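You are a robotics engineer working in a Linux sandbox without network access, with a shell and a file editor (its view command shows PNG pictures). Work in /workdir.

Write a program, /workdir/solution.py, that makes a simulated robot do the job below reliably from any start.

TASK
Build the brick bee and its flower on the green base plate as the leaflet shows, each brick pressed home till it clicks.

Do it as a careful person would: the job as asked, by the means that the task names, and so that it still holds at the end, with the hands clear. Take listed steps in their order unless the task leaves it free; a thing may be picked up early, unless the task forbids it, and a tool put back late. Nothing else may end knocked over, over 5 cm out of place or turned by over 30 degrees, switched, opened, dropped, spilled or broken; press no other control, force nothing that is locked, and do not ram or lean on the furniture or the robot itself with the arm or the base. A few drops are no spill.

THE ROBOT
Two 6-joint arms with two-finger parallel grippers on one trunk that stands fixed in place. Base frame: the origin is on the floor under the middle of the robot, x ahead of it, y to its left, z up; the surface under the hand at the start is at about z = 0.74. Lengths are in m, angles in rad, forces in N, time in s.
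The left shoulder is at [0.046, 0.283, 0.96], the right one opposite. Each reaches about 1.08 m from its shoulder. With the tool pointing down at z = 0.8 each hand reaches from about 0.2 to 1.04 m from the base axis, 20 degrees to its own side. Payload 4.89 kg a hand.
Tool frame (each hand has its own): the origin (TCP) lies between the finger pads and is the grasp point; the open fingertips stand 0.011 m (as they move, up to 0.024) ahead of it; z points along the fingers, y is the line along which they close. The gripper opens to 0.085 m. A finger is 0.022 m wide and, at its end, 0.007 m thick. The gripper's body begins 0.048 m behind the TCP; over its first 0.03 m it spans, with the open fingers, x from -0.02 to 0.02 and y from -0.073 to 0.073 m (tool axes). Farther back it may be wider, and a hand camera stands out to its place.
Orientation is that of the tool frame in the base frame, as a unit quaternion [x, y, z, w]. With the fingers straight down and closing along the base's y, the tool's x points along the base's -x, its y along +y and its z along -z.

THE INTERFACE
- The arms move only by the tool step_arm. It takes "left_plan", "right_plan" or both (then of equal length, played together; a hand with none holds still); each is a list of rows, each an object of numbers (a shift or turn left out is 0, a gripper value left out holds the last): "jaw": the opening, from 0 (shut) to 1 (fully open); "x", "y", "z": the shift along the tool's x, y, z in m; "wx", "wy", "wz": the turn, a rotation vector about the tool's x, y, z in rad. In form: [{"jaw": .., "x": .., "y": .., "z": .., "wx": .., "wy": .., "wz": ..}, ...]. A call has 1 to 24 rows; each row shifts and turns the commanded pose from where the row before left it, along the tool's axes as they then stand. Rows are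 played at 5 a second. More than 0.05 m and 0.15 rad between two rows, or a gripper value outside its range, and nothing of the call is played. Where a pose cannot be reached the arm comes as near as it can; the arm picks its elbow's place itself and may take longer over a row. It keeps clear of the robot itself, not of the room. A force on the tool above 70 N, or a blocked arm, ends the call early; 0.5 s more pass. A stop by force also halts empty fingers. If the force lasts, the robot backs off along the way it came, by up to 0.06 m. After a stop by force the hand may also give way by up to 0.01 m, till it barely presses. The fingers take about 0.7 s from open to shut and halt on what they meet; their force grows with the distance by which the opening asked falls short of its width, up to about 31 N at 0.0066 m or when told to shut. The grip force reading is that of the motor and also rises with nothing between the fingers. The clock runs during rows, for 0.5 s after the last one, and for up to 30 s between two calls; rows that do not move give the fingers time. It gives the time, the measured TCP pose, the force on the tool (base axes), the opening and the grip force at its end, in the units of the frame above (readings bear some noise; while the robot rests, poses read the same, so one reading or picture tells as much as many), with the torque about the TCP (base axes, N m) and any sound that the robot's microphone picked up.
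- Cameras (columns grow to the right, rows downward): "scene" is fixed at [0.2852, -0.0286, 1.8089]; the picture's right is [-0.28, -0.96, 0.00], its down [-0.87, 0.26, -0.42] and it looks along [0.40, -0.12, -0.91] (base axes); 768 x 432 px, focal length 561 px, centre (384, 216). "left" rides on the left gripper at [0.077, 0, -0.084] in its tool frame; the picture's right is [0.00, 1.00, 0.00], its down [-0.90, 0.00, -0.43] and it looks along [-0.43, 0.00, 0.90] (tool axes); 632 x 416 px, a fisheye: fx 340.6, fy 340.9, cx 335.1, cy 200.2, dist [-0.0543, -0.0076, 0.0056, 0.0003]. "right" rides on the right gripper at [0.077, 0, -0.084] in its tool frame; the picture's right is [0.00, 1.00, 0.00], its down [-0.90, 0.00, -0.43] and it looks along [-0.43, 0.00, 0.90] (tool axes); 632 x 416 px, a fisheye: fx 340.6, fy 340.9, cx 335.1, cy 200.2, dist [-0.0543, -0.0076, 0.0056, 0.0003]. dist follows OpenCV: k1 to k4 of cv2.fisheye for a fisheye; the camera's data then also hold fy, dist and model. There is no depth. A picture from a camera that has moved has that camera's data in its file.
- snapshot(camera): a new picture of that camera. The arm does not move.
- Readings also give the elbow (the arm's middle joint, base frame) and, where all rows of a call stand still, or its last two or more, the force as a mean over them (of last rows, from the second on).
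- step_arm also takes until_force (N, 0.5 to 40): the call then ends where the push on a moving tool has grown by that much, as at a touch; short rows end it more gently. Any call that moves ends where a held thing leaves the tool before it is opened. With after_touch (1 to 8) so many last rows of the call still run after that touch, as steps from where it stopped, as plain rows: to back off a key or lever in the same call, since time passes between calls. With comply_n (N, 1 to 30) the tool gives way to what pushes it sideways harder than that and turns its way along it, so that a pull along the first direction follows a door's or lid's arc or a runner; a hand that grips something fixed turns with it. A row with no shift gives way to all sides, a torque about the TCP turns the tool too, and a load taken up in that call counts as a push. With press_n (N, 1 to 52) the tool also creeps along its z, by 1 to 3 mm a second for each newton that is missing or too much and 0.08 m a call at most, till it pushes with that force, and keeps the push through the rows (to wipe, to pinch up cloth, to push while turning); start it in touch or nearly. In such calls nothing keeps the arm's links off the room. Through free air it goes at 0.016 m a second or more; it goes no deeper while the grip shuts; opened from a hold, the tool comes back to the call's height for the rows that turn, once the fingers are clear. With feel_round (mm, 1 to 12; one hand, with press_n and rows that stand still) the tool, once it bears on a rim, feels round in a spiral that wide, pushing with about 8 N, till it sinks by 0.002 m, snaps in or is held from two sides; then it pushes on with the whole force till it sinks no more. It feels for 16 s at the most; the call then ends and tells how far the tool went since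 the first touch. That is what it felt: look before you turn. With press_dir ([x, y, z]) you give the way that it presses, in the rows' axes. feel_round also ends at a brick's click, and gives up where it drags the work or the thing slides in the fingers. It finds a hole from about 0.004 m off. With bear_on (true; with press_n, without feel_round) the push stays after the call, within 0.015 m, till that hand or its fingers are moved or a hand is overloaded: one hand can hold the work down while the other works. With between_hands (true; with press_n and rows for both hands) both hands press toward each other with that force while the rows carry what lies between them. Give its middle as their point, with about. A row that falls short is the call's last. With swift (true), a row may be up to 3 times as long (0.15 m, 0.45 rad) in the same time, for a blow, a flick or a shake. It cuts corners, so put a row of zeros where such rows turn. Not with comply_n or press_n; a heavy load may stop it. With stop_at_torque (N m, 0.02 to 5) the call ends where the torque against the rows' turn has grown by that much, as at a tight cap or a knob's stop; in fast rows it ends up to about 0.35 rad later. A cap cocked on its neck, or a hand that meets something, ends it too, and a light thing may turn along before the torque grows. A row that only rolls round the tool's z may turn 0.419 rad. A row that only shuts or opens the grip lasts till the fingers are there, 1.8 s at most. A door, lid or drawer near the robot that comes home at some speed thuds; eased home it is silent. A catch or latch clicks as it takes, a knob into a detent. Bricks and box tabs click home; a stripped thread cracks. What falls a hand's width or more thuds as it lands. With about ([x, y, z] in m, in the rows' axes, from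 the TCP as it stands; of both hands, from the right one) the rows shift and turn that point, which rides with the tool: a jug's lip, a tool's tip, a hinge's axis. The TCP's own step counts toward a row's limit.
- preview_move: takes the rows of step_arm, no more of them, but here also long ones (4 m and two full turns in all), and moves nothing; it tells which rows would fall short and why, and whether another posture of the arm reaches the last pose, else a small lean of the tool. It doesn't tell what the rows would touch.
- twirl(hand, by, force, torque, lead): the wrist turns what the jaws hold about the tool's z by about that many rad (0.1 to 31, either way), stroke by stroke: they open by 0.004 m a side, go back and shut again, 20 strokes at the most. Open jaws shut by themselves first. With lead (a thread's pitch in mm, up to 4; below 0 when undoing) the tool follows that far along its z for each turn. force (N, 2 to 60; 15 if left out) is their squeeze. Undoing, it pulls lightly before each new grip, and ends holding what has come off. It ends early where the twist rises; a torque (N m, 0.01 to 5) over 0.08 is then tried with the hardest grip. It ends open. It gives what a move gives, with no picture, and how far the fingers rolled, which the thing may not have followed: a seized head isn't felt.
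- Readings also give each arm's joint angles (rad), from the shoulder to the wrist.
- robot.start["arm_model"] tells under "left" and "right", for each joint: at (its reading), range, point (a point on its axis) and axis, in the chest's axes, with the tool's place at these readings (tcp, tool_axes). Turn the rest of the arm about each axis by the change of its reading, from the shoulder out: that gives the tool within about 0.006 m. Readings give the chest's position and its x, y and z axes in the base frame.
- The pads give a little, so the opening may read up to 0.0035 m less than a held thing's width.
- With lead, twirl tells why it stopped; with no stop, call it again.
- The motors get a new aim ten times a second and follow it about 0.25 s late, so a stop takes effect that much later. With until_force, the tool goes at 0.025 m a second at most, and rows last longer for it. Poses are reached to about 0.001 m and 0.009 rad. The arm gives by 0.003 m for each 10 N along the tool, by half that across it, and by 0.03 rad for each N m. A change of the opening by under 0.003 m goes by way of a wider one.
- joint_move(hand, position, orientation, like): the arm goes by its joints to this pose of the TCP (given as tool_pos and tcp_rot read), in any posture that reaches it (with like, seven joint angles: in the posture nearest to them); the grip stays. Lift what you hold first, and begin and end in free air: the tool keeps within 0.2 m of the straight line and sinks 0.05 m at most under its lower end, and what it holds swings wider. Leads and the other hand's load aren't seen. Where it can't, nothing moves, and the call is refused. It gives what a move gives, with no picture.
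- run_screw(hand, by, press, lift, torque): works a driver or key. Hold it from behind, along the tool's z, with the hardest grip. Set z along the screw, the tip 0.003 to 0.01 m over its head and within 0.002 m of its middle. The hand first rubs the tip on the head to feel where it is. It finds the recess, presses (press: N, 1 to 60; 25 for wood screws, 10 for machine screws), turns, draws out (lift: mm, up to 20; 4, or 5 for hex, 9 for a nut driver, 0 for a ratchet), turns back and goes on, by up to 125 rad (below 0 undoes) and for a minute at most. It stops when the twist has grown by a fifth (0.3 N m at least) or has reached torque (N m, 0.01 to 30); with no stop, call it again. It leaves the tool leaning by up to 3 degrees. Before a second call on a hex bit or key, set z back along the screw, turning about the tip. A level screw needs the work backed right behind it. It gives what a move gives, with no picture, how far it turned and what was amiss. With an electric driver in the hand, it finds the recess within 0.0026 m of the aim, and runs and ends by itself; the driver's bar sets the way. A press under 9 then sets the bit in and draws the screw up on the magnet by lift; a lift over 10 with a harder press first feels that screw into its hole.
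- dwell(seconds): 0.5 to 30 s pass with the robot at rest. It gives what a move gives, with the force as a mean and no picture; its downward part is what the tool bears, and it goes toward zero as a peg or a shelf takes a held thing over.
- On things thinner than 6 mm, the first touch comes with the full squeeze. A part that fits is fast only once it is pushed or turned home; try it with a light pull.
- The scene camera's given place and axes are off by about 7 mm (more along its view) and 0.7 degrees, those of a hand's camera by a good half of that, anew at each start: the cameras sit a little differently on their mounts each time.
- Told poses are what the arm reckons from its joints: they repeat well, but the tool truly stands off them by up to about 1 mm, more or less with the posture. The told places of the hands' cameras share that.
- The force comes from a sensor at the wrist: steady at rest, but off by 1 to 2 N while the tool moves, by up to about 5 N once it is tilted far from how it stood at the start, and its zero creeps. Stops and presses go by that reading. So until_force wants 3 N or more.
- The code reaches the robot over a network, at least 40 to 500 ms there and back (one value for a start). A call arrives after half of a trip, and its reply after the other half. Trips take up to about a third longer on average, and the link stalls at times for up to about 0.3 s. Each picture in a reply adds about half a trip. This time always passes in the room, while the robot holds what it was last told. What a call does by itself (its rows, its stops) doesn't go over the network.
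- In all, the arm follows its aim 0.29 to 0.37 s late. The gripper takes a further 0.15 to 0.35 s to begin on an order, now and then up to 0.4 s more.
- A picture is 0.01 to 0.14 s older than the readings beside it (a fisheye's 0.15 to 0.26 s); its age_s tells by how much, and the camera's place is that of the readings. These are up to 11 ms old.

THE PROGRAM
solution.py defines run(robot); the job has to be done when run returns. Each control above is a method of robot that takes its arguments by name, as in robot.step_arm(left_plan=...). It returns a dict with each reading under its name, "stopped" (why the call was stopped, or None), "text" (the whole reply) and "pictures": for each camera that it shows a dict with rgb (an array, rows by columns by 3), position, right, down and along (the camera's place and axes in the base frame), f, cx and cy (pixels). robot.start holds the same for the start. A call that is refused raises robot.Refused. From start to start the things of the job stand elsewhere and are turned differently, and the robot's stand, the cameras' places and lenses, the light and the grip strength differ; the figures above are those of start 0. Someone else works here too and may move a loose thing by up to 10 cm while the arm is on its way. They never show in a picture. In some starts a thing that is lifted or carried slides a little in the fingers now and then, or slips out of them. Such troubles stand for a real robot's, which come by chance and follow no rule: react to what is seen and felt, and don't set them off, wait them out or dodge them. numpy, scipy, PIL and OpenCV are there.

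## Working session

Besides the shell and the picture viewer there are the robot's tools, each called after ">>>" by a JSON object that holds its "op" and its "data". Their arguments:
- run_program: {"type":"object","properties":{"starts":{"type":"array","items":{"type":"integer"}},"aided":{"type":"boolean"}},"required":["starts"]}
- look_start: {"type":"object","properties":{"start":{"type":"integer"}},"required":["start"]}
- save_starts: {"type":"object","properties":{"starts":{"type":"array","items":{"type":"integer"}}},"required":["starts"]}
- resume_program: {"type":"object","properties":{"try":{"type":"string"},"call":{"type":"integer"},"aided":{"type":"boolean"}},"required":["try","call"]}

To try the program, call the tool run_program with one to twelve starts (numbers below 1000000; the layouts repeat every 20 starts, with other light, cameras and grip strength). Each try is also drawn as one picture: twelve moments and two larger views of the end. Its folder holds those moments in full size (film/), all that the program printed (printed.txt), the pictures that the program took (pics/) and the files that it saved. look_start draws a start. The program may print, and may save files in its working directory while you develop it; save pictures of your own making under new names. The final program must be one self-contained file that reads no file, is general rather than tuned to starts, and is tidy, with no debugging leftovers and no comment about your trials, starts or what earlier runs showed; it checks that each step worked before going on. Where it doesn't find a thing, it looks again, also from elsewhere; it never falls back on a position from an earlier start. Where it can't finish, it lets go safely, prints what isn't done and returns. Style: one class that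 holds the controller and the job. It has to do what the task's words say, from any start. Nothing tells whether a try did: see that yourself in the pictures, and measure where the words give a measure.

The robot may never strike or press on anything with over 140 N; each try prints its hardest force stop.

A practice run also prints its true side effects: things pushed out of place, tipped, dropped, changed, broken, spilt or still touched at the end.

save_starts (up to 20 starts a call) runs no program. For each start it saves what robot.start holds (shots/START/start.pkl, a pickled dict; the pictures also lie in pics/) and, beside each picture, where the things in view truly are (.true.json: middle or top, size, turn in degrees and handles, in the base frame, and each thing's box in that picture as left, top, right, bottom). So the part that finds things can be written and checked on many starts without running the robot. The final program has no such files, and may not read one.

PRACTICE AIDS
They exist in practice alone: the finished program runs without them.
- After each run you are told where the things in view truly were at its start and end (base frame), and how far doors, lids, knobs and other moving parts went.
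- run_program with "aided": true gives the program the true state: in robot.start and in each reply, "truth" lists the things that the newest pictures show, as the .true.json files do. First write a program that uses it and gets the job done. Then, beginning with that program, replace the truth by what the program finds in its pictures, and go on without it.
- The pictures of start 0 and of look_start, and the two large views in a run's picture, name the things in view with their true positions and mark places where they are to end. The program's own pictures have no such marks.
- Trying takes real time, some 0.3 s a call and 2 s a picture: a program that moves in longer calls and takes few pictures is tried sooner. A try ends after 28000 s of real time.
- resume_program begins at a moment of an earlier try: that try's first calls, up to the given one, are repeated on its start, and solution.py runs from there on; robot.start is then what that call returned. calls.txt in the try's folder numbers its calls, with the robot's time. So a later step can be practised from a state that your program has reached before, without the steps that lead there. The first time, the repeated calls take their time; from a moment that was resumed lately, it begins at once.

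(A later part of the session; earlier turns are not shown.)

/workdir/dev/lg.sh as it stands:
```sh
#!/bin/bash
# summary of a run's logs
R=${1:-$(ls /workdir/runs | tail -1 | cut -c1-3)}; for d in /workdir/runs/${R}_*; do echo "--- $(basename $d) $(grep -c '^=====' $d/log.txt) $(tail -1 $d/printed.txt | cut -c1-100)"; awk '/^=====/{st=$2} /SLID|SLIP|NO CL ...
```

>>> {"op": "run_program", "data": {"starts": [32,36,37,39,41,43,44,47]}}

```text
start 32: the program ran to its end; ended at 1255 s after 664 calls; force stops 0; side effects: none; picture: runs/017_start32/film.png
truly, at the start (base frame, m): green base plate middle [0.74, -0.052, 0.754], turned -89.0 degrees; black two-by-four brick middle [0.561, -0.277, 0.759], turned -7.0 degrees; black two-by-four brick middle [0.757, 0.219, 0.761], turned 174.0 degrees; light green round brick middle [0.605, -0.417, 0.761], turned -73.0 degrees; pink round brick middle [0.749, -0.262, 0.761], turned -72.0 degrees; black two-by-eight building plate middle [0.648, 0.17, 0.754], turned 69.0 degrees; yellow two-by-two brick middle [0.558, -0.126, 0.757], turned -92.0 degrees; black two-by-two brick middle [0.705, -0.436, 0.761], turned 173.0 degrees; yellow two-by-two brick middle [0.836, 0.104, 0.761], turned 72.0 degrees; brown two-by-two brick middle [0.847, -0.003, 0.761], turned 124.0 degrees; yellow two-by-two sloped brick middle [0.853, -0.228, 0.761], turned -25.0 degrees; black two-by-two brick middle [0.626, 0.003, 0.761], turned -32.0 degrees; yellow two-by-two brick middle [0.642, -0.075, 0.761], turned -128.0 degrees; brown two-by-two brick middle [0.738, 0.063, 0.761], turned 107.0 degrees; white two-by-six building plate middle [0.826, -0.369, 0.754], turned -138.0 degrees; white two-by-six building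 plate middle [0.621, 0.397, 0.751], turned 76.0 degrees
truly, at the end (base frame, m): green base plate middle [0.737, -0.052, 0.754], turned -92.0 degrees; black two-by-four brick middle [0.739, -0.004, 0.767], turned -2.0 degrees; black two-by-four brick middle [0.736, -0.068, 0.767], turned 178.0 degrees; light green round brick middle [0.702, -0.115, 0.767], turned 177.0 degrees; pink round brick middle [0.702, -0.115, 0.786], turned 177.0 degrees; black two-by-eight building plate middle [0.737, -0.036, 0.78], turned -92.0 degrees; yellow two-by-two brick middle [0.737, -0.052, 0.793], turned -2.0 degrees; black two-by-two brick middle [0.738, -0.02, 0.812], turned -92.0 degrees; yellow two-by-two brick middle [0.739, 0.012, 0.793], turned -2.0 degrees; brown two-by-two brick middle [0.736, -0.084, 0.812], turned 178.0 degrees; yellow two-by-two sloped brick middle [0.74, 0.012, 0.812], turned 88.0 degrees; black two-by-two brick middle [0.738, -0.02, 0.793], turned -92.0 degrees; yellow two-by-two brick middle [0.737, -0.052, 0.812], turned -92.0 degrees; brown two-by-two brick middle [0.735, -0.084, 0.793], turned -92.0 degrees; white two-by-six building plate middle [0.738, -0.02, 0.825], turned 178.0 degrees; white two-by-six building plate middle [0.737, -0.052, 0.825], turned -2.0 degrees
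done

start 36: the program ran to its end; ended at 2183 s after 1033 calls; force stops 4, the hardest at 103 N; side effects: none; picture: runs/017_start36/film.png
truly, at the start (base frame, m): green base plate middle [0.629, -0.111, 0.754], turned -89.0 degrees; black two-by-four brick middle [0.654, -0.479, 0.761], turned 131.0 degrees; black two-by-four brick middle [0.758, 0.099, 0.761], turned 7.0 degrees; light green round brick middle [0.437, -0.124, 0.752], turned 153.0 degrees; pink round brick middle [0.544, -0.228, 0.761], turned -74.0 degrees; black two-by-eight building plate middle [0.726, 0.217, 0.754], turned 118.0 degrees; yellow two-by-two brick middle [0.722, -0.133, 0.761], turned 125.0 degrees; black two-by-two brick middle [0.492, -0.484, 0.761], turned -171.0 degrees; yellow two-by-two brick middle [0.529, 0.234, 0.761], turned -71.0 degrees; brown two-by-two brick middle [0.767, -0.216, 0.761], turned -164.0 degrees; yellow two-by-two sloped brick middle [0.576, -0.508, 0.761], turned 39.0 degrees; black two-by-two brick middle [0.478, 0.144, 0.761], turned -43.0 degrees; yellow two-by-two brick middle [0.544, -0.1, 0.761], turned -86.0 degrees; brown two-by-two brick middle [0.688, 0.376, 0.752], turned -133.0 degrees; white two-by-six building plate middle [0.703, -0.373, 0.754], turned 139.0 degrees; white two-by-six building plate middle [0.54, 0.317, 0.753], turned -96.0 degrees
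truly, at the end (base frame, m): green base plate middle [0.643, -0.26, 0.754], turned -38.0 degrees; black two-by-four brick middle [0.655, -0.27, 0.767], turned -128.0 degrees; black two-by-four brick middle [0.605, -0.23, 0.767], turned 52.0 degrees; light green round brick middle [0.673, -0.324, 0.767], turned 142.0 degrees; pink round brick middle [0.673, -0.324, 0.786], turned -128.0 degrees; black two-by-eight building plate middle [0.63, -0.25, 0.78], turned 142.0 degrees; yellow two-by-two brick middle [0.593, -0.22, 0.793], turned 52.0 degrees; black two-by-two brick middle [0.618, -0.24, 0.793], turned 142.0 degrees; yellow two-by-two brick middle [0.643, -0.26, 0.793], turned -38.0 degrees; brown two-by-two brick middle [0.668, -0.279, 0.812], turned 142.0 degrees; yellow two-by-two sloped brick middle [0.593, -0.22, 0.813], turned 142.0 degrees; yellow two-by-two brick middle [0.643, -0.26, 0.812], turned -128.0 degrees; brown two-by-two brick middle [0.668, -0.279, 0.793], turned 142.0 degrees; white two-by-six building plate middle [0.618, -0.24, 0.825], turned -128.0 degrees; white two-by-six building plate middle [0.656, -0.269, 0.825], turned -128.0 degrees; black two-by-two building plate middle [0.618, -0.24, 0.832], turned -38.0 degrees
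The model is not where it was looked for.
The model is not where it was looked for.
The model is not where it was looked for.
The model is not where it was looked for.
no brown sloped brick is to be found

start 37: the program ran to its end; ended at 1112 s after 575 calls; force stops 0; side effects: none; picture: runs/017_start37/film.png
truly, at the start (base frame, m): green base plate middle [0.743, -0.03, 0.754], turned 86.0 degrees; black two-by-four brick middle [0.594, -0.076, 0.761], turned 7.0 degrees; black two-by-four brick middle [0.535, 0.191, 0.761], turned -24.0 degrees; light green round brick middle [0.759, -0.367, 0.761], turned 105.0 degrees; pink round brick middle [0.566, -0.237, 0.761], turned -84.0 degrees; black two-by-eight building plate middle [0.833, 0.332, 0.753], turned 122.0 degrees; yellow two-by-two brick middle [0.577, -0.367, 0.761], turned 75.0 degrees; black two-by-two brick middle [0.769, -0.203, 0.761], turned -159.0 degrees; yellow two-by-two brick middle [0.581, -0.001, 0.761], turned -29.0 degrees; brown two-by-two brick middle [0.574, 0.131, 0.761], turned 109.0 degrees; yellow two-by-two sloped brick middle [0.668, -0.399, 0.761], turned 164.0 degrees; black two-by-two brick middle [0.823, 0.16, 0.761], turned -170.0 degrees; yellow two-by-two brick middle [0.813, 0.111, 0.761], turned -172.0 degrees; brown two-by-two brick middle [0.485, 0.263, 0.752], turned 98.0 degrees; white two-by-six building plate middle [0.75, 0.13, 0.754], turned -102.0 degrees; white two-by-six building plate middle [0.678, 0.402, 0.754], turned -86.0 degrees
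truly, at the end (base frame, m): green base plate middle [0.738, -0.032, 0.754], turned 85.0 degrees; black two-by-four brick middle [0.737, -0.048, 0.767], turned -5.0 degrees; black two-by-four brick middle [0.742, 0.016, 0.767], turned -5.0 degrees; light green round brick middle [0.701, -0.093, 0.767], turned 175.0 degrees; pink round brick middle [0.701, -0.093, 0.786], turned -5.0 degrees; black two-by-eight building plate middle [0.74, -0.016, 0.78], turned 85.0 degrees; yellow two-by-two brick middle [0.738, -0.032, 0.793], turned 175.0 degrees; yellow two-by-two brick middle [0.744, 0.032, 0.793], turned 85.0 degrees; brown two-by-two brick middle [0.736, -0.063, 0.812], turned 175.0 degrees; yellow two-by-two sloped brick middle [0.744, 0.032, 0.812], turned 85.0 degrees; black two-by-two brick middle [0.741, 0.0, 0.793], turned -5.0 degrees; yellow two-by-two brick middle [0.738, -0.032, 0.812], turned -95.0 degrees; brown two-by-two brick middle [0.736, -0.063, 0.793], turned 175.0 degrees; white two-by-six building plate middle [0.741, 0.0, 0.825], turned 175.0 degrees; white two-by-six building plate middle [0.738, -0.032, 0.825], turned -5.0 degrees; black two-by-two building plate middle [0.741, 0.0, 0.831], turned 85.0 degrees
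done

start 39: the program ran to its end; ended at 1050 s after 529 calls; force stops 0; side effects: none; picture: runs/017_start39/film.png
truly, at the start (base frame, m): green base plate middle [0.729, -0.06, 0.754], turned -89.0 degrees; black two-by-four brick middle [0.669, -0.477, 0.761], turned -36.0 degrees; black two-by-four brick middle [0.579, 0.125, 0.761], turned 172.0 degrees; light green round brick middle [0.539, -0.335, 0.752], turned -91.0 degrees; pink round brick middle [0.811, -0.344, 0.761], turned 179.0 degrees; black two-by-eight building plate middle [0.814, 0.072, 0.754], turned 177.0 degrees; yellow two-by-two brick middle [0.853, -0.067, 0.761], turned -1.0 degrees; black two-by-two brick middle [0.832, -0.271, 0.761], turned 49.0 degrees; yellow two-by-two brick middle [0.84, 0.297, 0.761], turned 174.0 degrees; brown two-by-two brick middle [0.602, 0.022, 0.761], turned -174.0 degrees; yellow two-by-two sloped brick middle [0.758, -0.268, 0.761], turned -10.0 degrees; black two-by-two brick middle [0.742, 0.448, 0.752], turned -155.0 degrees; yellow two-by-two brick middle [0.807, 0.127, 0.761], turned 156.0 degrees; brown two-by-two brick middle [0.727, 0.354, 0.761], turned 80.0 degrees; white two-by-six building plate middle [0.625, -0.118, 0.754], turned -56.0 degrees; white two-by-six building plate middle [0.659, 0.26, 0.754], turned -88.0 degrees
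truly, at the end (base frame, m): green base plate middle [0.725, -0.05, 0.754], turned -90.0 degrees; black two-by-four brick middle [0.725, -0.066, 0.767], turned 0.0 degrees; black two-by-four brick middle [0.725, -0.002, 0.767], turned 180.0 degrees; light green round brick middle [0.693, -0.114, 0.767], turned 180.0 degrees; pink round brick middle [0.693, -0.114, 0.786], turned 90.0 degrees; black two-by-eight building plate middle [0.725, -0.034, 0.78], turned 90.0 degrees; yellow two-by-two brick middle [0.725, 0.014, 0.793], turned -90.0 degrees; black two-by-two brick middle [0.725, -0.018, 0.793], turned 0.0 degrees; yellow two-by-two brick middle [0.725, -0.05, 0.812], turned 90.0 degrees; brown two-by-two brick middle [0.725, -0.082, 0.793], turned 90.0 degrees; yellow two-by-two sloped brick middle [0.725, 0.014, 0.815], turned 90.0 degrees; yellow two-by-two brick middle [0.725, -0.05, 0.793], turned 90.0 degrees; brown two-by-two brick middle [0.725, -0.082, 0.812], turned 0.0 degrees; white two-by-six building plate middle [0.725, -0.018, 0.825], turned 0.0 degrees; white two-by-six building plate middle [0.725, -0.05, 0.825], turned 0.0 degrees; black two-by-two building plate middle [0.725, -0.018, 0.831], turned -90.0 degrees
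done

start 41: the program ran to its end; ended at 1154 s after 700 calls; force stops 0; side effects: none; picture: runs/017_start41/film.png
truly, at the start (base frame, m): green base plate middle [0.851, 0.139, 0.754], turned -16.0 degrees; black two-by-four brick middle [0.868, -0.284, 0.761], turned 116.0 degrees; black two-by-four brick middle [0.683, 0.206, 0.761], turned -135.0 degrees; light green round brick middle [0.588, -0.267, 0.752], turned -164.0 degrees; pink round brick middle [0.89, -0.056, 0.761], turned -91.0 degrees; black two-by-eight building plate middle [0.805, 0.348, 0.754], turned -17.0 degrees; yellow two-by-two brick middle [0.784, -0.242, 0.761], turned 32.0 degrees; black two-by-two brick middle [0.697, -0.346, 0.761], turned -172.0 degrees; yellow two-by-two brick middle [0.593, 0.134, 0.757], turned -140.0 degrees; brown two-by-two brick middle [0.679, 0.031, 0.761], turned -71.0 degrees; yellow two-by-two sloped brick middle [0.667, -0.297, 0.761], turned 178.0 degrees; black two-by-two brick middle [0.795, 0.458, 0.761], turned 42.0 degrees; yellow two-by-two brick middle [0.724, 0.468, 0.758], turned -88.0 degrees; brown two-by-two brick middle [0.764, 0.249, 0.761], turned 133.0 degrees; white two-by-six building plate middle [0.65, -0.128, 0.754], turned -172.0 degrees; white two-by-six building plate middle [0.627, 0.454, 0.754], turned 179.0 degrees
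truly, at the end (base frame, m): green base plate middle [0.781, 0.0, 0.754], turned -89.0 degrees; black two-by-four brick middle [0.781, -0.016, 0.767], turned -179.0 degrees; black two-by-four brick middle [0.781, 0.048, 0.767], turned -179.0 degrees; light green round brick middle [0.588, -0.267, 0.752], turned -164.0 degrees; pink round brick middle [0.89, -0.056, 0.761], turned -91.0 degrees; black two-by-eight building plate middle [0.805, 0.348, 0.754], turned -17.0 degrees; yellow two-by-two brick middle [0.784, -0.242, 0.761], turned 32.0 degrees; black two-by-two brick middle [0.697, -0.346, 0.761], turned -172.0 degrees; yellow two-by-two brick middle [0.593, 0.134, 0.757], turned -140.0 degrees; brown two-by-two brick middle [0.679, 0.031, 0.761], turned -71.0 degrees; yellow two-by-two sloped brick middle [0.667, -0.297, 0.761], turned 178.0 degrees; black two-by-two brick middle [0.795, 0.458, 0.761], turned 42.0 degrees; yellow two-by-two brick middle [0.724, 0.468, 0.758], turned -89.0 degrees; brown two-by-two brick middle [0.764, 0.249, 0.761], turned 133.0 degrees; white two-by-six building plate middle [0.65, -0.128, 0.754], turned -172.0 degrees; white two-by-six building plate middle [0.627, 0.454, 0.754], turned 179.0 degrees
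the black 2x4 brick does not go on

start 43: the program ran to its end; ended at 984 s after 536 calls; force stops 0; side effects: none; picture: runs/017_start43/film.png
truly, at the start (base frame, m): green base plate middle [0.747, -0.08, 0.754], turned 173.0 degrees; black two-by-four brick middle [0.551, -0.089, 0.761], turned 154.0 degrees; black two-by-four brick middle [0.595, 0.391, 0.757], turned 70.0 degrees; light green round brick middle [0.641, -0.316, 0.761], turned -118.0 degrees; pink round brick middle [0.799, -0.177, 0.761], turned 145.0 degrees; black two-by-eight building plate middle [0.753, 0.277, 0.754], turned 97.0 degrees; yellow two-by-two brick middle [0.55, -0.415, 0.761], turned 15.0 degrees; black two-by-two brick middle [0.786, -0.246, 0.761], turned -53.0 degrees; yellow two-by-two brick middle [0.688, 0.284, 0.761], turned 131.0 degrees; brown two-by-two brick middle [0.487, -0.251, 0.757], turned -43.0 degrees; yellow two-by-two sloped brick middle [0.576, -0.168, 0.761], turned -13.0 degrees; black two-by-two brick middle [0.678, 0.08, 0.761], turned -5.0 degrees; yellow two-by-two brick middle [0.769, 0.041, 0.761], turned 108.0 degrees; brown two-by-two brick middle [0.732, 0.105, 0.761], turned -96.0 degrees; white two-by-six building plate middle [0.75, -0.442, 0.754], turned -149.0 degrees; white two-by-six building plate middle [0.644, 0.16, 0.754], turned -178.0 degrees
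truly, at the end (base frame, m): green base plate middle [0.735, -0.086, 0.754], turned 173.0 degrees; black two-by-four brick middle [0.687, -0.08, 0.767], turned -97.0 degrees; black two-by-four brick middle [0.751, -0.088, 0.767], turned 83.0 degrees; light green round brick middle [0.794, -0.126, 0.767], turned -97.0 degrees; pink round brick middle [0.794, -0.126, 0.786], turned 173.0 degrees; black two-by-eight building plate middle [0.719, -0.084, 0.78], turned 173.0 degrees; yellow two-by-two brick middle [0.671, -0.078, 0.793], turned -7.0 degrees; black two-by-two brick middle [0.703, -0.082, 0.812], turned -97.0 degrees; brown two-by-two brick middle [0.766, -0.09, 0.812], turned -7.0 degrees; yellow two-by-two sloped brick middle [0.671, -0.078, 0.812], turned 173.0 degrees; black two-by-two brick middle [0.703, -0.082, 0.793], turned -7.0 degrees; yellow two-by-two brick middle [0.735, -0.086, 0.793], turned 83.0 degrees; brown two-by-two brick middle [0.766, -0.09, 0.793], turned -97.0 degrees; white two-by-six building plate middle [0.735, -0.086, 0.825], turned -97.0 degrees; white two-by-six building plate middle [0.703, -0.082, 0.825], turned -97.0 degrees; black two-by-two building plate middle [0.703, -0.082, 0.831], turned -97.0 degrees
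done

start 44: the program ran to its end; ended at 1117 s after 565 calls; force stops 0; side effects: none; picture: runs/017_start44/film.png
truly, at the start (base frame, m): green base plate middle [0.833, -0.016, 0.754], turned -153.0 degrees; black two-by-four brick middle [0.704, -0.331, 0.761], turned 107.0 degrees; black two-by-four brick middle [0.875, 0.358, 0.761], turned 117.0 degrees; light green round brick middle [0.632, -0.098, 0.761], turned 125.0 degrees; pink round brick middle [0.736, -0.489, 0.752], turned -105.0 degrees; black two-by-eight building plate middle [0.866, 0.147, 0.754], turned 37.0 degrees; yellow two-by-two brick middle [0.866, -0.318, 0.761], turned 179.0 degrees; black two-by-two brick middle [0.687, -0.168, 0.761], turned 170.0 degrees; yellow two-by-two brick middle [0.586, -0.018, 0.752], turned 169.0 degrees; brown two-by-two brick middle [0.691, -0.087, 0.761], turned 22.0 degrees; yellow two-by-two sloped brick middle [0.656, -0.406, 0.761], turned 169.0 degrees; black two-by-two brick middle [0.64, 0.157, 0.761], turned -8.0 degrees; yellow two-by-two brick middle [0.641, -0.02, 0.761], turned 102.0 degrees; brown two-by-two brick middle [0.591, 0.175, 0.752], turned 0.0 degrees; white two-by-six building plate middle [0.843, -0.247, 0.754], turned -3.0 degrees; white two-by-six building plate middle [0.697, 0.454, 0.745], turned 146.0 degrees
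truly, at the end (base frame, m): green base plate middle [0.809, 0.008, 0.754], turned -155.0 degrees; black two-by-four brick middle [0.795, 0.002, 0.767], turned 115.0 degrees; black two-by-four brick middle [0.853, 0.028, 0.767], turned 115.0 degrees; light green round brick middle [0.738, 0.011, 0.767], turned 115.0 degrees; pink round brick middle [0.738, 0.011, 0.786], turned -65.0 degrees; black two-by-eight building plate middle [0.824, 0.015, 0.78], turned 25.0 degrees; yellow two-by-two brick middle [0.81, 0.008, 0.812], turned -155.0 degrees; black two-by-two brick middle [0.839, 0.022, 0.793], turned -155.0 degrees; yellow two-by-two brick middle [0.81, 0.008, 0.793], turned -155.0 degrees; brown two-by-two brick middle [0.781, -0.005, 0.812], turned 25.0 degrees; yellow two-by-two sloped brick middle [0.868, 0.035, 0.812], turned 25.0 degrees; yellow two-by-two brick middle [0.868, 0.035, 0.793], turned 115.0 degrees; brown two-by-two brick middle [0.781, -0.005, 0.793], turned 25.0 degrees; white two-by-six building plate middle [0.839, 0.022, 0.825], turned -65.0 degrees; white two-by-six building plate middle [0.81, 0.008, 0.825], turned 115.0 degrees; black two-by-two building plate middle [0.839, 0.022, 0.831], turned 25.0 degrees
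done

start 47: the program ran to its end; ended at 1230 s after 588 calls; force stops 0; side effects: none; picture: runs/017_start47/film.png
truly, at the start (base frame, m): green base plate middle [0.733, 0.005, 0.754], turned 114.0 degrees; black two-by-four brick middle [0.568, -0.172, 0.761], turned -176.0 degrees; black two-by-four brick middle [0.616, 0.038, 0.761], turned 95.0 degrees; light green round brick middle [0.714, -0.541, 0.752], turned 136.0 degrees; pink round brick middle [0.587, -0.284, 0.761], turned 119.0 degrees; black two-by-eight building plate middle [0.89, 0.275, 0.753], turned -122.0 degrees; yellow two-by-two brick middle [0.851, -0.231, 0.761], turned 76.0 degrees; black two-by-two brick middle [0.646, -0.138, 0.761], turned -83.0 degrees; yellow two-by-two brick middle [0.619, 0.376, 0.756], turned -96.0 degrees; brown two-by-two brick middle [0.538, -0.342, 0.756], turned 71.0 degrees; yellow two-by-two sloped brick middle [0.645, -0.208, 0.761], turned -62.0 degrees; black two-by-two brick middle [0.674, 0.239, 0.761], turned 116.0 degrees; yellow two-by-two brick middle [0.849, 0.057, 0.761], turned 33.0 degrees; brown two-by-two brick middle [0.611, -0.032, 0.761], turned 17.0 degrees; white two-by-six building plate middle [0.628, -0.42, 0.754], turned 83.0 degrees; white two-by-six building plate middle [0.703, 0.312, 0.754], turned -11.0 degrees
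truly, at the end (base frame, m): green base plate middle [0.727, 0.008, 0.754], turned 114.0 degrees; black two-by-four brick middle [0.746, -0.036, 0.767], turned -156.0 degrees; black two-by-four brick middle [0.72, 0.023, 0.767], turned -156.0 degrees; light green round brick middle [0.73, 0.08, 0.767], turned 114.0 degrees; pink round brick middle [0.73, 0.08, 0.786], turned 24.0 degrees; black two-by-eight building plate middle [0.733, -0.006, 0.78], turned 114.0 degrees; yellow two-by-two brick middle [0.727, 0.008, 0.793], turned 24.0 degrees; black two-by-two brick middle [0.74, -0.021, 0.812], turned -156.0 degrees; yellow two-by-two brick middle [0.752, -0.05, 0.793], turned 114.0 degrees; brown two-by-two brick middle [0.714, 0.037, 0.812], turned 24.0 degrees; yellow two-by-two sloped brick middle [0.752, -0.05, 0.812], turned -66.0 degrees; black two-by-two brick middle [0.74, -0.021, 0.793], turned 24.0 degrees; brown two-by-two brick middle [0.714, 0.037, 0.793], turned -66.0 degrees; white two-by-six building plate middle [0.727, 0.008, 0.825], turned 24.0 degrees; white two-by-six building plate middle [0.74, -0.021, 0.825], turned 24.0 degrees; black two-by-two building plate middle [0.74, -0.021, 0.831], turned -66.0 degrees
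done
```

```bash
cd /workdir/dev; sed -i 's| /n22 .\*press_n/{print st": wiggle"}||' lg.sh; ./lg.sh | sed 's/held q \([0-9.]*\) <[^>]*>/held \1/' | cut -c1-140 | uniq -c | cut -c6- | head -130
```

```text
 1 --- 017_start32 20 done
 1 12: WARN not found 0.5
 1 17: TROUBLE
 1 20: TROUBLE
 1 --- 017_start36 18 no brown sloped brick is to be found
 1 7: held 0.4273 free 0.4847 <-0.18 0.15 -2.69 | 0.6 -1.9 0.6> SLID
 1 11: TROUBLE
 1 16: TROUBLE
 1 16: examine black [34.00 32.00] -> black 2x2 plate 0.315 67.84 <690.92 -41.59 755.59 | 34.1 -151.1 26.4> tilt 155 WARN junk
 1 17: NO CLICK 0.006617 <1.09 0.59 4.67 | 0.2 -0.3 0.6>
 1 18: held 0.4029 free 0.519 <3.82 -0.64 -2.19 | -0.2 -4.5 -0.8> SLID
 1 18: NO CLICK 0.003232 <4.30 0.17 3.24 | -0.2 -0.0 -0.3>
 1 18: NO CLICK 0.002447 <4.50 0.11 2.92 | -0.1 -0.1 -0.3>
 1 18: NO CLICK 0.00227 <4.48 -0.03 2.93 | 0.2 -0.3 -0.3>
 4 18: TROUBLE
 1 18: WARN not found 0.5
 1 18: WARN not found 0.75
 1 18: WARN not found 0.3
 1 18: examine black [32.00 26.00] -> black sloped brick 0.2469 40.34 <584.17 -53.68 760.85 | 40.8 49.8 -114.3> tilt 64 WARN junk
 1 18: examine black [26.00 24.00] -> black sloped brick 0.286 61.87 <653.78 -56.23 745.20 | -80.6 -83.9 117.8> tilt 116 WARN junk
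 1 18: examine black [38.67 27.94] -> black sloped brick 0.1703 10.63 <532.18 -677.12 764.93 | 35.0 72.3 44.5> tilt 80 WARN junk
 1 18: examine yellow [50.00 50.00] -> black sloped brick 0.3229 73.43 <536.14 -105.52 758.42 | -41.1 57.7 -68.8> tilt 71 WARN junk
 1 18: examine black [28.00 18.00] -> black sloped brick 0.2261 35.83 <684.54 -133.93 763.87 | -91.2 -72.9 175.8> tilt 117 WARN junk
 1 18: examine black [48.00 20.00] -> black sloped brick 0.2295 35.84 <511.80 -725.19 764.01 | -92.1 -0.3 -179.7> tilt 92 WARN junk
 1 18: examine yellow [46.00 24.00] -> black sloped brick 0.3449 81.61 <534.24 -116.97 756.81 | -45.0 54.5 113.4> tilt 71 WARN junk
 1 18: examine white [63.19 25.93] -> black sloped brick 0.2858 49.71 <1064.21 186.48 756.03 | 7.3 -127.0 178.7> tilt 127 WARN junk
 1 18: examine white [32.59 25.93] -> black sloped brick 0.341 84.79 <1078.00 166.50 761.14 | -87.0 -7.2 163.9> tilt 87 WARN junk
 1 18: examine white [34.00 20.00] -> black sloped brick 0.3392 89.27 <1064.64 188.27 747.02 | 8.9 -128.1 179.6> tilt 128 WARN junk
 1 18: examine yellow [50.00 26.00] -> black sloped brick 0.275 56.62 <530.35 -83.33 754.59 | -40.9 57.3 -153.8> tilt 70 WARN junk
 1 18: examine black [24.00 20.00] -> black sloped brick 0.3596 97.69 <497.05 -716.63 744.45 | -108.2 -0.2 178.0> tilt 108 WARN junk
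 1 18: examine white [24.00 14.00] -> black sloped brick 0.2731 58.24 <563.05 -44.41 771.01 | -66.2 -103.6 99.6> tilt 123 WARN junk
 1 18: examine black [24.00 16.00] -> black sloped brick 0.3276 82.82 <532.10 -722.40 761.91 | 94.8 10.3 57.7> tilt 95 WARN junk
 1 --- 017_start37 20 done
 1 1: TROUBLE
 1 16: held 0.3636 free 0.4649 <-1.63 -0.16 -2.63 | -0.0 -4.8 -0.4> SLID
 1 --- 017_start39 20 done
 1 10: held 0.575 free 0.6631 <0.17 0.16 -0.67 | 0.6 2.8 0.3> SLID
 1 --- 017_start41 2 the black 2x4 brick does not go on
 1 2: NO CLICK -0.005035 <0.91 -0.01 -0.21 | -0.4 -0.0 -0.1>
 1 2: TROUBLE
 1 2: SLIPPED <805.10 149.30 822.60 | 1.1 -0.6 73.4>
11 2: TROUBLE
 1 --- 017_start43 20 done
 1 10: held 0.4101 free 0.5006 <-3.54 0.60 -0.94 | 0.0 2.9 0.2> SLID
 1 18: held 0.4158 free 0.5398 <-0.07 0.83 -1.28 | 0.8 3.3 0.9> SLID
 1 --- 017_start44 20 done
 1 1: DRAW [-15.00 25.98 0.00]
 1 --- 017_start47 20 done
 1 2: examine black [46.00 40.00] -> black 2x4 brick 0.2005 41.83 <629.30 -159.86 738.81 | -25.5 79.7 106.2> tilt 84 WARN junk
 1 11: TROUBLE
 1 18: held 0.4687 free 0.5766 <1.29 -0.21 0.19 | -0.1 -2.9 0.4> SLID
```

```bash
cd /workdir/dev; cat > st.sh <<'E'
#!/bin/bash
# st.sh run step [lines]
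awk -v s=$2 '/^=====/{f=($2==s)} f' /workdir/runs/$1/log.txt | grep -v 'STATE' | sed "s/, 'press_dir[^}]*//; s/stopped in row \([0-9]*\).*changed.*\$/stop\1/; s/^ *//; s/ t[0-9.]* / /" | awk '/ snap /{printf "[s%s] ",$3; next} 1' | cut -c1-190 | sed -n "${3:-1,60}p"
E
chmod +x st.sh; ./st.sh 017_start39 10; echo; ./st.sh 017_start41 2 6,34
```

```text
===== 10 yellow sloped brick
#269 l n21 [0.4178, 0.5987, 1.0183] F [-0.6, -0.6, 0.3] o 0.0384   
#270 r n14 [0.7534, -0.2666, 0.8067] F [0.1, 0.4, -0.4] o 0.0384   
[s83] pick right True [0, 0, 0] tilt 0 0 q 0.7373 moved <0.34 0.10 -0.09 | -0.0 -0.5 0.1>
#272 r n9 [0.755, -0.2671, 0.7822] F [0.1, 0.0, -0.2] o 0.0384 {'until_force': 6}  
#273 r n3 [0.7552, -0.267, 0.7803] F [0.2, 0.3, -0.5] o 0.0384   
#274 r n1 [0.7552, -0.267, 0.7803] F [0.4, 0.7, -0.6] o 0.0315   
gripped 0.0315 0.0317 <2.51 0.24 -31.21 | -0.1 -0.1 0.2>
#275 r n4 [0.7539, -0.2666, 0.8159] F [0.1, 0.8, -0.6] o 0.0315   
[s84] held q 0.6037 <0.30 0.23 -0.04 | -0.0 0.1 -0.5> free 0.6158 <-0.10 0.13 -0.90 | -0.1 2.2 -0.9> 
#277 r n17 [0.7257, 0.0039, 0.8601] F [-0.1, 0.8, -0.3] o 0.0315   
[s85] held q 0.575 <0.76 -0.06 0.00 | 0.0 0.1 -0.3> free 0.6631 <0.17 0.16 -0.67 | 0.6 2.8 0.3> SLID
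model q 0.5818 <-1.70 -0.47 -0.44 | 0.0 -0.0 -0.0>
#279 r n8 [0.7271, 0.0037, 0.8398] F [0.2, 0.8, -0.4] o 0.0315 {'until_force': 6}  
[s86] held q 0.6346 <-0.25 0.43 0.01 | -0.0 0.0 0.2> free 0.6754 <0.55 0.23 -1.91 | -0.2 1.6 0.2> 
model q 0.5998 <-0.28 -0.27 -0.23 | 0.0 -0.0 -0.0>
#281 r n3 [0.7267, 0.0039, 0.838] F [0.1, 0.7, -0.1] o 0.0315   
OFF <-0.26 0.12 6.48 | -0.0 -0.0 0.1>
#282 r n6 [0.7268, 0.0038, 0.8359] F [-0.2, 0.5, 0.1] o 0.0315 {'until_force': 3} stop3
#283 r n6 [0.7268, 0.0039, 0.8358] F [0.1, 0.8, 2.0] o 0.0315 {'press_n': 1.9}  
HOME <-0.17 0.02 4.29 | -0.0 -0.2 0.1>
#284 r n1 [0.727, 0.0036, 0.8348] F [0.4, 0.9, -0.3] o 0.0384   
#285 r n4 [0.7265, 0.0022, 0.8606] F [0.1, 0.9, -0.6] o 0.0384   

[s33] pick left True [0, 0, 0] tilt 0 0 q 0.5987 moved <0.53 -0.02 -0.38 | -0.3 -0.5 0.0>
#93 l n9 [0.6834, 0.2059, 0.7821] F [0.5, -0.4, 0.3] o 0.0389 {'until_force': 6}  
#94 l n3 [0.6833, 0.2061, 0.7801] F [0.2, -0.3, 0.1] o 0.0389   
#95 l n1 [0.6833, 0.2061, 0.7801] F [0.4, -0.5, 0.3] o 0.0314   
gripped 0.0314 0.0317 <-0.12 -0.34 -31.38 | -0.1 0.0 0.2>
#96 l n4 [0.6834, 0.2057, 0.8149] F [0.6, 0.0, -0.1] o 0.0314   
[s34] held q 0.6518 <0.75 -0.02 -0.39 | -0.1 -0.1 -0.1> free 0.6568 <0.99 -0.33 -0.65 | -0.9 -0.3 -0.3> 
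#98 l n6 [0.8034, 0.1527, 0.8171] F [-0.2, -0.6, -0.1] o 0.0314   
[s35] held q 0.6196 <-0.13 0.34 -0.12 | -0.1 -0.0 -0.0> free 0.62 <-0.01 0.04 -0.33 | -1.0 -0.1 -0.2> 
model q 0.6828 <0.25 -0.50 0.51 | 0.0 -0.0 -0.0>
#100 l n8 [0.8029, 0.1515, 0.7957] F [0.3, 0.1, -0.3] o 0.0314 {'until_force': 6}  
[s36] held q 0.6372 <-0.09 -0.23 -0.07 | -0.1 0.0 -0.1> free 0.642 <-0.10 -0.61 -0.16 | -1.1 0.1 -0.2> 
model q 0.7312 <-0.19 0.03 0.10 | 0.0 -0.0 0.0>
#102 l n3 [0.8052, 0.1511, 0.7948] F [-0.4, -0.2, -0.3] o 0.0314   
OFF <-0.19 -0.22 6.77 | -0.1 0.1 -0.0>
#103 l n6 [0.805, 0.1513, 0.7913] F [0.2, -0.3, 1.3] o 0.0314 {'until_force': 3} stop5
#104 l n8 [0.8056, 0.1509, 0.7861] F [-9.0, 1.3, 30.7] o 0.0314 {'press_n': 31.7}  
#105 l n22 [0.8065, 0.15, 0.785] F [2.7, -2.9, 5.5] o 0.0314 {'press_n': 4.7}  
#106 l n10 [0.8064, 0.1502, 0.783] F [-7.0, -0.2, 35.8] o 0.0314 {'press_n': 35.7}  
#107 l n6 [0.8059, 0.1508, 0.783] F [1.7, -2.4, 2.4] o 0.0314 {'press_n': 1.7}  
[s37] held q 0.6472 <-0.03 0.03 -0.11 | -0.0 -0.1 -0.3> free 0.6711 <0.18 -0.03 -0.09 | -0.2 -1.0 -0.5> 
model q 0.7458 <1.09 -1.43 0.10 | 0.0 -0.0 -0.2>
NO CLICK -0.005035 <0.91 -0.01 -0.21 | -0.4 -0.0 -0.1>
#109 l n1 [0.8054, 0.1515, 0.7822] F [-0.4, 0.0, 1.1] o 0.0385   
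#110 l n4 [0.8054, 0.1512, 0.808] F [-0.1, -0.9, -0.3] o 0.0389   
#111 l n3 [0.8061, 0.1501, 0.8098] F [-0.1, 0.2, -0.5] o 0.0   
#112 l n6 [0.8059, 0.1502, 0.8039] F [0.3, -0.3, 1.0] o 0.0 {'until_force': 3} stop6
#113 l n8 [0.8069, 0.1499, 0.8029] F [-8.5, 2.4, 35.5] o 0.0 {'press_n': 35.5}  
#114 l n8 [0.8068, 0.1499, 0.8026] F [-12.6, 4.2, 49.3] o 0.0 {'press_n': 49.5}  
```

```bash
cd /workdir/dev; sed -i 's/changed\.\*\\\$\/stop\\1/changed[^{]*\/stop\\1 /' st.sh; cat st.sh | tail -1; grep -h "heard" ../runs/017_start*/log.txt | sed "s/.*{'heard'/heard/" | sort | uniq -c;  grep -E "heard|^HOME|^=====" ../runs/017_start39/log.txt | sed "s/, 'press_dir[^}]*//; s/stopped in row[^{]*//" | cut -c1-130 | head -34; for s in 32 36 37 39 41 43 44 47; do echo -n "$s: "; grep ^HOME ../runs/017_start$s/log.txt | awk '{printf "%s ",$4}'; echo; done
```

```text
awk -v s=$2 '/^=====/{f=($2==s)} f' /workdir/runs/$1/log.txt | grep -v 'STATE' | sed "s/, 'press_dir[^}]*//; s/stopped in row \([0-9]*\).*changed[^{]*/stop\1 /; s/^ *//; s/ t[0-9.]* / /" | awk '/ snap /{printf "[s%s] ",$3; next} 1' | cut -c1-190 | sed -n "${3:-1,60}p"
      1 heard: 'click', 'stops so far': '1, the hardest at 103 N'}
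      1 heard: 'click', 'stops so far': '4, the hardest at 103 N'}
    136 heard: 'click'}
      1 heard: 'click, click'}
      1 heard: 'click, click, pop, pop', 'stops so far': '3, the hardest at 103 N'}
      2 heard: 'click, pop'}
      1 heard: 'click, pop, pop', 'stops so far': '2, the hardest at 103 N'}
      1 heard: 'pop', 'stops so far': '1, the hardest at 103 N'}
      1 heard: 'pop', 'stops so far': '4, the hardest at 103 N'}
      2 heard: 'pop'}
===== 1 black 2x4 brick
   #73 t151.9 r n8 [0.7291, -0.076, 0.7854] F [-5.2, -3.4, 30.4] o 0.0315 {'press_n': 31.8}  {'heard': 'click'}
HOME <0.05 0.50 -0.98 | -0.3 -0.1 -0.3>
===== 2 black 2x4 brick
   #94 t192.2 r n8 [0.7271, -0.0118, 0.7859] F [-7.3, -5.2, 30.7] o 0.0315 {'press_n': 31.5}  {'heard': 'click'}
HOME <0.57 0.49 -0.46 | 0.4 -0.1 0.1>
===== 3 light green round brick
   #117 t234.7 r n8 [0.6969, -0.1245, 0.7909] F [-6.9, -2.5, 25.3] o 0.0315 {'press_n': 23.9}  {'heard': 'click'}
HOME <0.18 -0.15 -0.04 | 0.1 0.2 0.0>
===== 4 pink round brick
   #138 t274.2 r n8 [0.6974, -0.1228, 0.8063] F [-5.7, -1.7, 23.5] o 0.0315 {'press_n': 24.1}  {'heard': 'click'}
HOME <0.07 0.19 -0.39 | -0.1 0.1 -0.1>
===== 5 black 2x8 plate
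   #161 t317.4 r n8 [0.7275, -0.0416, 0.8044] F [-8.1, -3.9, 30.6] o 0.0252 {'press_n': 31.7}  {'heard': 'click'}
HOME <-0.22 0.49 -0.11 | -0.0 -0.1 -0.4>
===== 6 yellow 2x2 brick
   #190 t374.6 r n8 [0.7261, 0.007, 0.8107] F [-5.9, -2.3, 24.1] o 0.0315 {'press_n': 23.9}  {'heard': 'click'}
   #191 t376.7 r n6 [0.7256, 0.0068, 0.8108] F [-0.1, 0.6, 2.3] o 0.0315 {'press_n': 1.9}  {'heard': 'pop'}
HOME <0.35 -0.54 0.14 | 0.0 -0.1 0.3>
===== 7 black 2x2 brick
   #216 t425.6 r n8 [0.727, -0.0246, 0.8116] F [-6.3, -1.3, 23.2] o 0.0315 {'press_n': 23.7}  {'heard': 'click'}
HOME <0.14 0.97 0.01 | 0.2 -0.2 0.1>
===== 8 yellow 2x2 brick
   #240 t473.9 l n8 [0.7281, -0.057, 0.8125] F [-6.6, 4.7, 22.6] o 0.0315 {'press_n': 23.8}  {'heard': 'click'}
HOME <0.48 0.38 0.20 | 0.1 -0.2 0.1>
===== 9 brown 2x2 brick
   #265 t522.0 l n8 [0.7286, -0.0877, 0.8118] F [-7.0, 4.5, 24.0] o 0.0315 {'press_n': 23.7}  {'heard': 'click'}
HOME <-0.19 0.06 -0.93 | 0.4 -0.2 0.0>
===== 10 yellow sloped brick
   #282 t557.2 r n6 [0.7268, 0.0038, 0.8359] F [-0.2, 0.5, 0.1] o 0.0315 {'until_force': 3} {'heard': 'click'}
HOME <-0.17 0.02 4.29 | -0.0 -0.2 0.1>
===== 11 black 2x2 brick
   #305 t606.6 l n8 [0.7273, -0.0229, 0.8312] F [-6.7, 4.1, 24.5] o 0.0315 {'press_n': 24.1}  {'heard': 'click'}
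HOME <0.49 0.40 -0.22 | 0.3 -0.1 0.1>
32: -3.77 -3.97 -0.90 -1.36 -0.13 -5.36 -1.21 -0.74 -4.68 -0.00 -5.06 -0.41 -1.78 -0.88 -1.00 -0.20 -0.96 -0.67 -0.48 -1.11 
36: -2.03 -0.96 -0.69 -0.62 -0.39 -1.53 -0.64 -0.48 -1.14 -0.39 -0.77 -0.86 -0.65 -0.16 3.97 -0.19 0.66 
37: -3.63 -2.42 -0.73 0.24 -0.45 -0.96 -1.16 -0.25 -0.44 -0.03 -1.07 -1.06 -0.80 -1.04 -0.75 -1.66 -0.71 -1.45 -1.65 -3.15 
39: -0.98 -0.46 -0.04 -0.39 -0.11 0.14 0.01 0.20 -0.93 4.29 -0.22 -1.51 -0.57 -0.62 -0.49 -0.65 -0.27 0.12 -0.36 -1.35 
41: -3.84 
43: -2.03 -1.37 -0.67 -0.14 -0.03 0.04 -1.08 -0.10 -1.24 0.28 -0.98 -0.46 -1.35 -0.74 -0.58 -1.11 -0.67 -2.08 0.24 -2.13 
44: -0.86 -0.98 -0.12 -0.05 -0.43 -0.45 -1.24 -0.59 -0.40 -0.71 -1.01 -0.49 -0.43 -0.41 -1.01 -2.09 -0.03 -1.07 -0.97 -0.20 
47: -5.09 -3.99 -2.16 -2.37 -0.84 -5.30 -1.97 -0.33 -5.53 -6.01 -5.07 -1.49 -5.56 -0.89 -1.06 -1.71 -0.89 -1.00 -0.87 2.83 
```

```bash
cd /workdir/dev; grep -n "heard" ../runs/017_start41/log.txt | cut -c1-200; ./st.sh 017_start41 2 35,400 | grep -v 'o 0.08[45]' | head -36; echo; for s in 32 36 37 39 43 44 47; do awk -v s=$s '/^=====/{st=$2} /pop/{print s,st,$0}' ../runs/017_start$s/log.txt | sed "s/, 'press_dir[^}]*//; s/stopped in row[^{]*//" | cut -c1-150; done; grep -l pop ../runs/01[0-6]*/log.txt
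```

```text
110:   #83 t150.6 l n8 [0.8665, 0.135, 0.783] F [-9.2, 2.7, 31.0] o 0.0314 {'press_n': 31.7, 'press_dir': [-0.0016, -0.0012, 1.0]}  {'heard': 'click'}
328:   #257 t421.4 l n9 [0.7674, 0.1174, 0.7879] F [0.2, 0.0, 0.4] o 0.0314 {'until_force': 3} stopped in row 3 (left hand): the force on the tool changed by as much as was asked; the commanded pose n
#115 l n6 [0.8064, 0.1498, 0.8029] F [1.9, 0.1, 2.6] o 0.0 {'press_n': 1.5}  
TROUBLE
#116 l n4 [0.8069, 0.1508, 0.9385] F [-0.4, -0.5, -0.2] o 0.0   
#130 r n1 [0.4199, -0.5998, 1.0189] F [0.3, 0.3, 0.3] o 0.0514   
[s51] base q 0.5314 <-0.55 0.75 -1.40 | -0.1 0.2 -0.2>
[s53] examine black [62.99 30.02] -> black 2x4 brick 0.6551 431.3 <806.19 150.85 755.40 | 0.6 -0.1 73.4> tilt 1 
#151 l n16 [0.8063, 0.1506, 0.8131] F [0.3, -0.1, 0.1] o 0.0389   
[s54] pick left True [0, 0, 0] tilt 0 0 q 0.6637 moved <0.43 0.40 -0.12 | -0.2 -0.7 -0.3>
#153 l n9 [0.8061, 0.1505, 0.7888] F [-0.4, 0.3, -0.3] o 0.0389 {'until_force': 6}  
#154 l n3 [0.8061, 0.1503, 0.7867] F [0.1, -0.1, -0.2] o 0.0389   
#155 l n1 [0.806, 0.1503, 0.7868] F [-0.3, -0.4, 0.3] o 0.0314   
gripped 0.0314 0.0317 <0.35 0.55 -31.53 | 0.2 -0.1 -0.3>
#156 l n4 [0.8051, 0.1493, 0.8226] F [0.5, 0.1, -0.2] o 0.0   
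SLIPPED <805.10 149.30 822.60 | 1.1 -0.6 73.4>
TROUBLE
#157 l n3 [0.8055, 0.1499, 0.8219] F [0.3, -0.4, -0.1] o 0.0  stopped in row 1 (left hand): the held thing left the tool; the commanded pose is now the measured one 
[s68] base q 0.5282 <-4.92 -1.87 0.03 | -0.3 0.1 -2.7>
[s70] examine black [62.86 30.56] -> black 2x4 brick 0.6545 429.3 <801.21 152.90 756.03 | 0.4 -0.5 70.8> tilt 1 
#192 l n7 [0.8009, 0.1534, 0.814] F [-0.1, 0.1, -0.4] o 0.0389   
[s71] pick left True [0, 0, 0] tilt 0 0 q 0.6771 moved <0.05 0.04 -0.31 | -0.3 -0.4 -0.5>
#194 l n9 [0.8, 0.1516, 0.7892] F [0.5, -0.5, -0.3] o 0.0389 {'until_force': 6}  
#195 l n3 [0.8013, 0.1525, 0.7872] F [-0.1, -0.4, 0.1] o 0.0389   
#196 l n3 [0.8004, 0.1524, 0.7871] F [-0.1, -0.3, 0.0] o 0.0389   
#197 l n1 [0.8003, 0.1525, 0.7872] F [0.1, -0.3, 0.0] o 0.0318   
gripped 0.0318 0.0317 <0.04 -0.35 -31.49 | 0.0 0.3 -0.0>
#198 l n4 [0.8, 0.1527, 0.8218] F [0.1, 0.3, -1.5] o 0.0314   
[s72] held q 0.6092 <0.61 0.05 -0.25 | 0.0 0.1 -0.1> free 0.6194 <0.77 0.14 -0.77 | 0.3 0.4 -0.1> 
#200 l n3 [0.7984, 0.1529, 0.8168] F [-0.3, 0.2, -1.0] o 0.0314   
[s73] held q 0.6526 <0.05 -0.04 -0.04 | -0.0 0.0 -0.0> free 0.6469 <0.02 -0.04 -0.17 | -0.0 0.3 0.0> 
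model q 0.1751 <-2.45 6.80 0.84 | -0.0 -0.0 -0.9>
set down 0 <781.19 20.00 781.10 | 0.0 0.0 0.0>
#202 l n15 [0.7815, 0.02, 0.7894] F [-0.1, -0.4, -0.6] o 0.0314   
#203 l n9 [0.7813, 0.0199, 0.7876] F [-0.2, 0.3, 1.3] o 0.0314 {'until_force': 3} stop4 
#204 l n1 [0.7813, 0.0199, 0.7876] F [0.0, -0.1, 0.3] o 0.0514   
#205 l n7 [0.7811, 0.02, 0.8472] F [0.0, 0.2, -0.7] o 0.0514   
TROUBLE

36 7    #227 t441.4 r n1 [0.6245, -0.0774, 0.8134] F [-0.3, -0.7, -0.1] o 0.0384   {'heard': 'pop'}
36 13    #405 t775.1 r n22 [0.626, -0.1341, 0.8309] F [-0.9, -0.8, 4.1] o 0.0316 {'press_n': 5.2}  {'heard': 'click, pop'}
36 18    #616 t1166.9 l n9 [0.6271, -0.2467, 0.8535] F [-1.4, 0.1, -0.1] o 0.0316 {'until_force': 3} {'heard': 'pop', 'stops so far': '1, the hardest 
36 18    #665 t1248.4 r n9 [0.6304, -0.1052, 0.8533] F [-2.8, -1.1, 4.9] o 0.0316  {'heard': 'click, pop, pop', 'stops so far': '2, the hardest at 103
36 18    #716 t1331.2 r n9 [0.6303, -0.2462, 0.8533] F [-4.0, -0.5, 5.5] o 0.0316  {'heard': 'click, click, pop, pop', 'stops so far': '3, the hardest
36 18    #919 t1681.2 r n8 [0.638, -0.211, 0.849] F [0.4, 0.7, 0.7] o 0.0853   {'heard': 'pop', 'stops so far': '4, the hardest at 103 N'}
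39 6    #191 t376.7 r n6 [0.7256, 0.0068, 0.8108] F [-0.1, 0.6, 2.3] o 0.0315 {'press_n': 1.9}  {'heard': 'pop'}
47 19    #567 t1188.0 l n22 [0.7104, 0.0263, 0.8707] F [-0.5, -1.9, 4.5] o 0.0156 {'press_n': 6.1}  {'heard': 'click, pop'}
../runs/014_start4/log.txt
```

```bash
cd /workdir/dev; for a in "32 17" "32 20" "36 11" "36 16" "37 1" "47 11"; do set -- $a; echo "--- $a"; ./st.sh 017_start$1 $2 1,200 | grep -v '^#\|] #' | sed 's/\[s[0-9]*\] \[s/[s/g' | grep -m1 -B6 -A4 TROUBLE | cut -c1-170; done
```

```text
--- 32 17
===== 17 yellow 2x2 plate
[s139] pick right True [0, 0, 0] tilt 0 2.5 q 0.6851 moved <-1.21 -0.21 -0.14 | -0.1 0.2 -0.2>
gripped 0.0287 0.0254 <0.05 0.25 -30.56 | -0.0 -0.1 180.0>
TROUBLE
[s153] base q 0.6535 <0.09 -0.70 0.20 | -0.3 0.1 -0.1>
[s155] examine yellow [34.20 34.20] -> yellow 2x2 plate 0.7488 276.3 <536.20 275.54 739.83 | 1.0 0.5 28.2> tilt 1 
[s156] pick right True [0, 6, 0] tilt 0 2.5 q 0.7105 moved <-0.36 -0.02 -0.09 | -0.2 0.4 -0.2>
gripped 0.0252 0.0254 <0.15 -0.15 -30.66 | 0.2 0.2 -179.8>
--- 32 20
===== 20 black 1x1 round brick
[s171] examine black [14.00 12.00] -> black 1x1 round brick 0.3936 43.16 <473.96 301.61 745.42 | 3.7 75.3 177.9> tilt 75 
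[s172] pick right False [50, 154, 0] tilt 1.277 10.18 q 0.3534 moved <2.86 -16.06 0.02 | -0.0 -0.1 -1.9>
TROUBLE
[s186] base q 0.6134 <-0.14 -1.26 -0.21 | -0.4 -0.0 0.1>
[s188] examine black [24.63 20.38] -> black 1x1 round brick 0.6632 96.96 <740.30 121.78 748.77 | 0.4 -1.4 -0.0> tilt 1 
[s189] pick right True [0, 0, 0] tilt 0 0 q 0.5543 moved <0.23 0.25 -0.04 | 0.0 0.1 0.0>
gripped 0.0157 0.0157 <0.25 0.30 -31.98 | 0.2 -0.3 0.2>
--- 36 11
===== 11 black 2x2 brick
[s89] pick right False [29, 89, 0] tilt 1.226 2.615 q 0.1224 moved <-0.56 0.41 -0.02 | 0.1 -0.1 -0.4>
TROUBLE
[s103] base q 0.6072 <-0.12 0.29 -0.22 | -0.4 -0.0 0.5>
[s105] examine black [35.61 34.93] -> black 2x2 plate 0.6819 245.6 <523.34 -28.57 748.99 | 0.6 0.2 31.0> tilt 1 
[s107] examine black [44.43 40.18] -> black 2x2 brick 0.6725 261.2 <478.69 144.14 748.95 | -0.0 -0.8 46.6> tilt 1 
[s108] pick right True [0, 0, 0] tilt 0 0 q 0.6825 moved <0.15 0.19 -0.26 | 0.0 0.0 0.6>
--- 36 16
[s135] pick left True [0, 0, 0] tilt 0 0 q 0.6652 moved <-0.22 -0.14 -0.16 | -0.1 0.0 -0.2>
gripped 0.0316 0.0317 <-0.51 0.08 -23.87 | 0.2 -0.1 179.8>
[s136] held q 0.5523 <-0.88 -0.39 -0.06 | 0.0 0.0 0.9> free 0.5631 <-1.75 -0.26 -1.18 | 1.1 0.9 0.9> 
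[s137] held q 0.5115 <-1.15 -0.40 0.01 | 0.0 -0.0 -0.1> free 0.5096 <-1.90 -0.13 -0.89 | 1.3 0.3 -0.5> 
model q 0.3613 <0.09 -0.18 0.40 | 0.0 -0.0 0.0>
set down 0 <542.49 103.22 772.84 | 0.0 0.0 0.0>
TROUBLE
[s151] base q 0.4812 <0.01 -0.16 -0.17 | -0.3 0.1 0.4>
[s153] examine black [34.00 32.00] -> black 2x2 plate 0.315 67.84 <690.92 -41.59 755.59 | 34.1 -151.1 26.4> tilt 155 WARN junk
[s155] examine black [34.00 32.00] -> black 2x2 plate 0.7002 265.1 <542.41 102.76 748.31 | 0.8 -0.9 0.7> tilt 1 
[s156] pick right True [0, 0, 0] tilt 0 0 q 0.6551 moved <0.36 0.20 -0.14 | 0.1 -0.1 0.1>
--- 37 1
===== 1 black 2x4 brick
[s24] examine black [62.64 36.70] -> black 2x4 brick 0.3646 174.9 <1050.20 238.67 748.97 | 84.6 28.9 -0.9> tilt 89 
[s25] pick left False [318, 393, 315] tilt 1.323 35.73 q -0.01107 moved <-0.83 -6.01 -0.01 | -0.0 0.1 -0.2>
TROUBLE
[s39] base q 0.7606 <-1.11 0.33 0.35 | 0.1 0.2 -0.1>
[s41] examine black [72.90 41.76] -> black 2x4 brick 0.6369 428 <594.17 -74.78 749.16 | 0.4 -0.1 6.6> tilt 0 
[s42] pick right True [0, 0, 0] tilt 0 0 q 0.6483 moved <0.72 0.06 -0.29 | -0.2 -0.0 -0.0>
gripped 0.0317 0.0317 <0.13 -0.25 -31.32 | -0.1 0.1 -0.1>
--- 47 11
===== 11 black 2x2 brick
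[s90] examine black [35.99 34.20] -> black 2x2 plate 0.653 233.4 <816.32 -347.43 749.65 | -0.5 -0.5 64.8> tilt 1 
[s92] examine black [28.00 22.00] -> black 1x1 round brick 0.7194 107.4 <874.98 149.20 749.19 | 0.3 -1.7 -0.0> tilt 2 
[s94] examine black [26.15 19.89] -> black 1x1 round brick 0.6728 98.74 <734.31 248.18 748.60 | 1.0 -0.9 -0.0> tilt 1 
[s96] examine black [50.00 18.00] -> black 2x2 brick 0.4503 103 <466.05 316.50 761.49 | -0.8 74.3 -178.9> tilt 74 
[s97] pick right False [20, 57, 0] tilt 1.197 1.998 q 0.07884 moved <0.04 -3.46 -0.00 | 0.1 0.0 -0.3>
TROUBLE
[s111] base q 0.6174 <-0.85 -0.62 -0.23 | 0.3 -0.3 0.8>
[s113] examine black [42.00 42.00] -> black 2x2 brick 0.6967 286.4 <737.18 -144.59 748.50 | 0.2 -0.4 -4.3> tilt 0 
[s114] pick left True [0, 3, 0] tilt 0 0 q 0.7035 moved <-0.56 0.14 -0.16 | 0.1 0.3 -0.0>
gripped 0.0317 0.0317 <0.11 -0.00 -31.67 | -0.0 0.2 -179.8>
```

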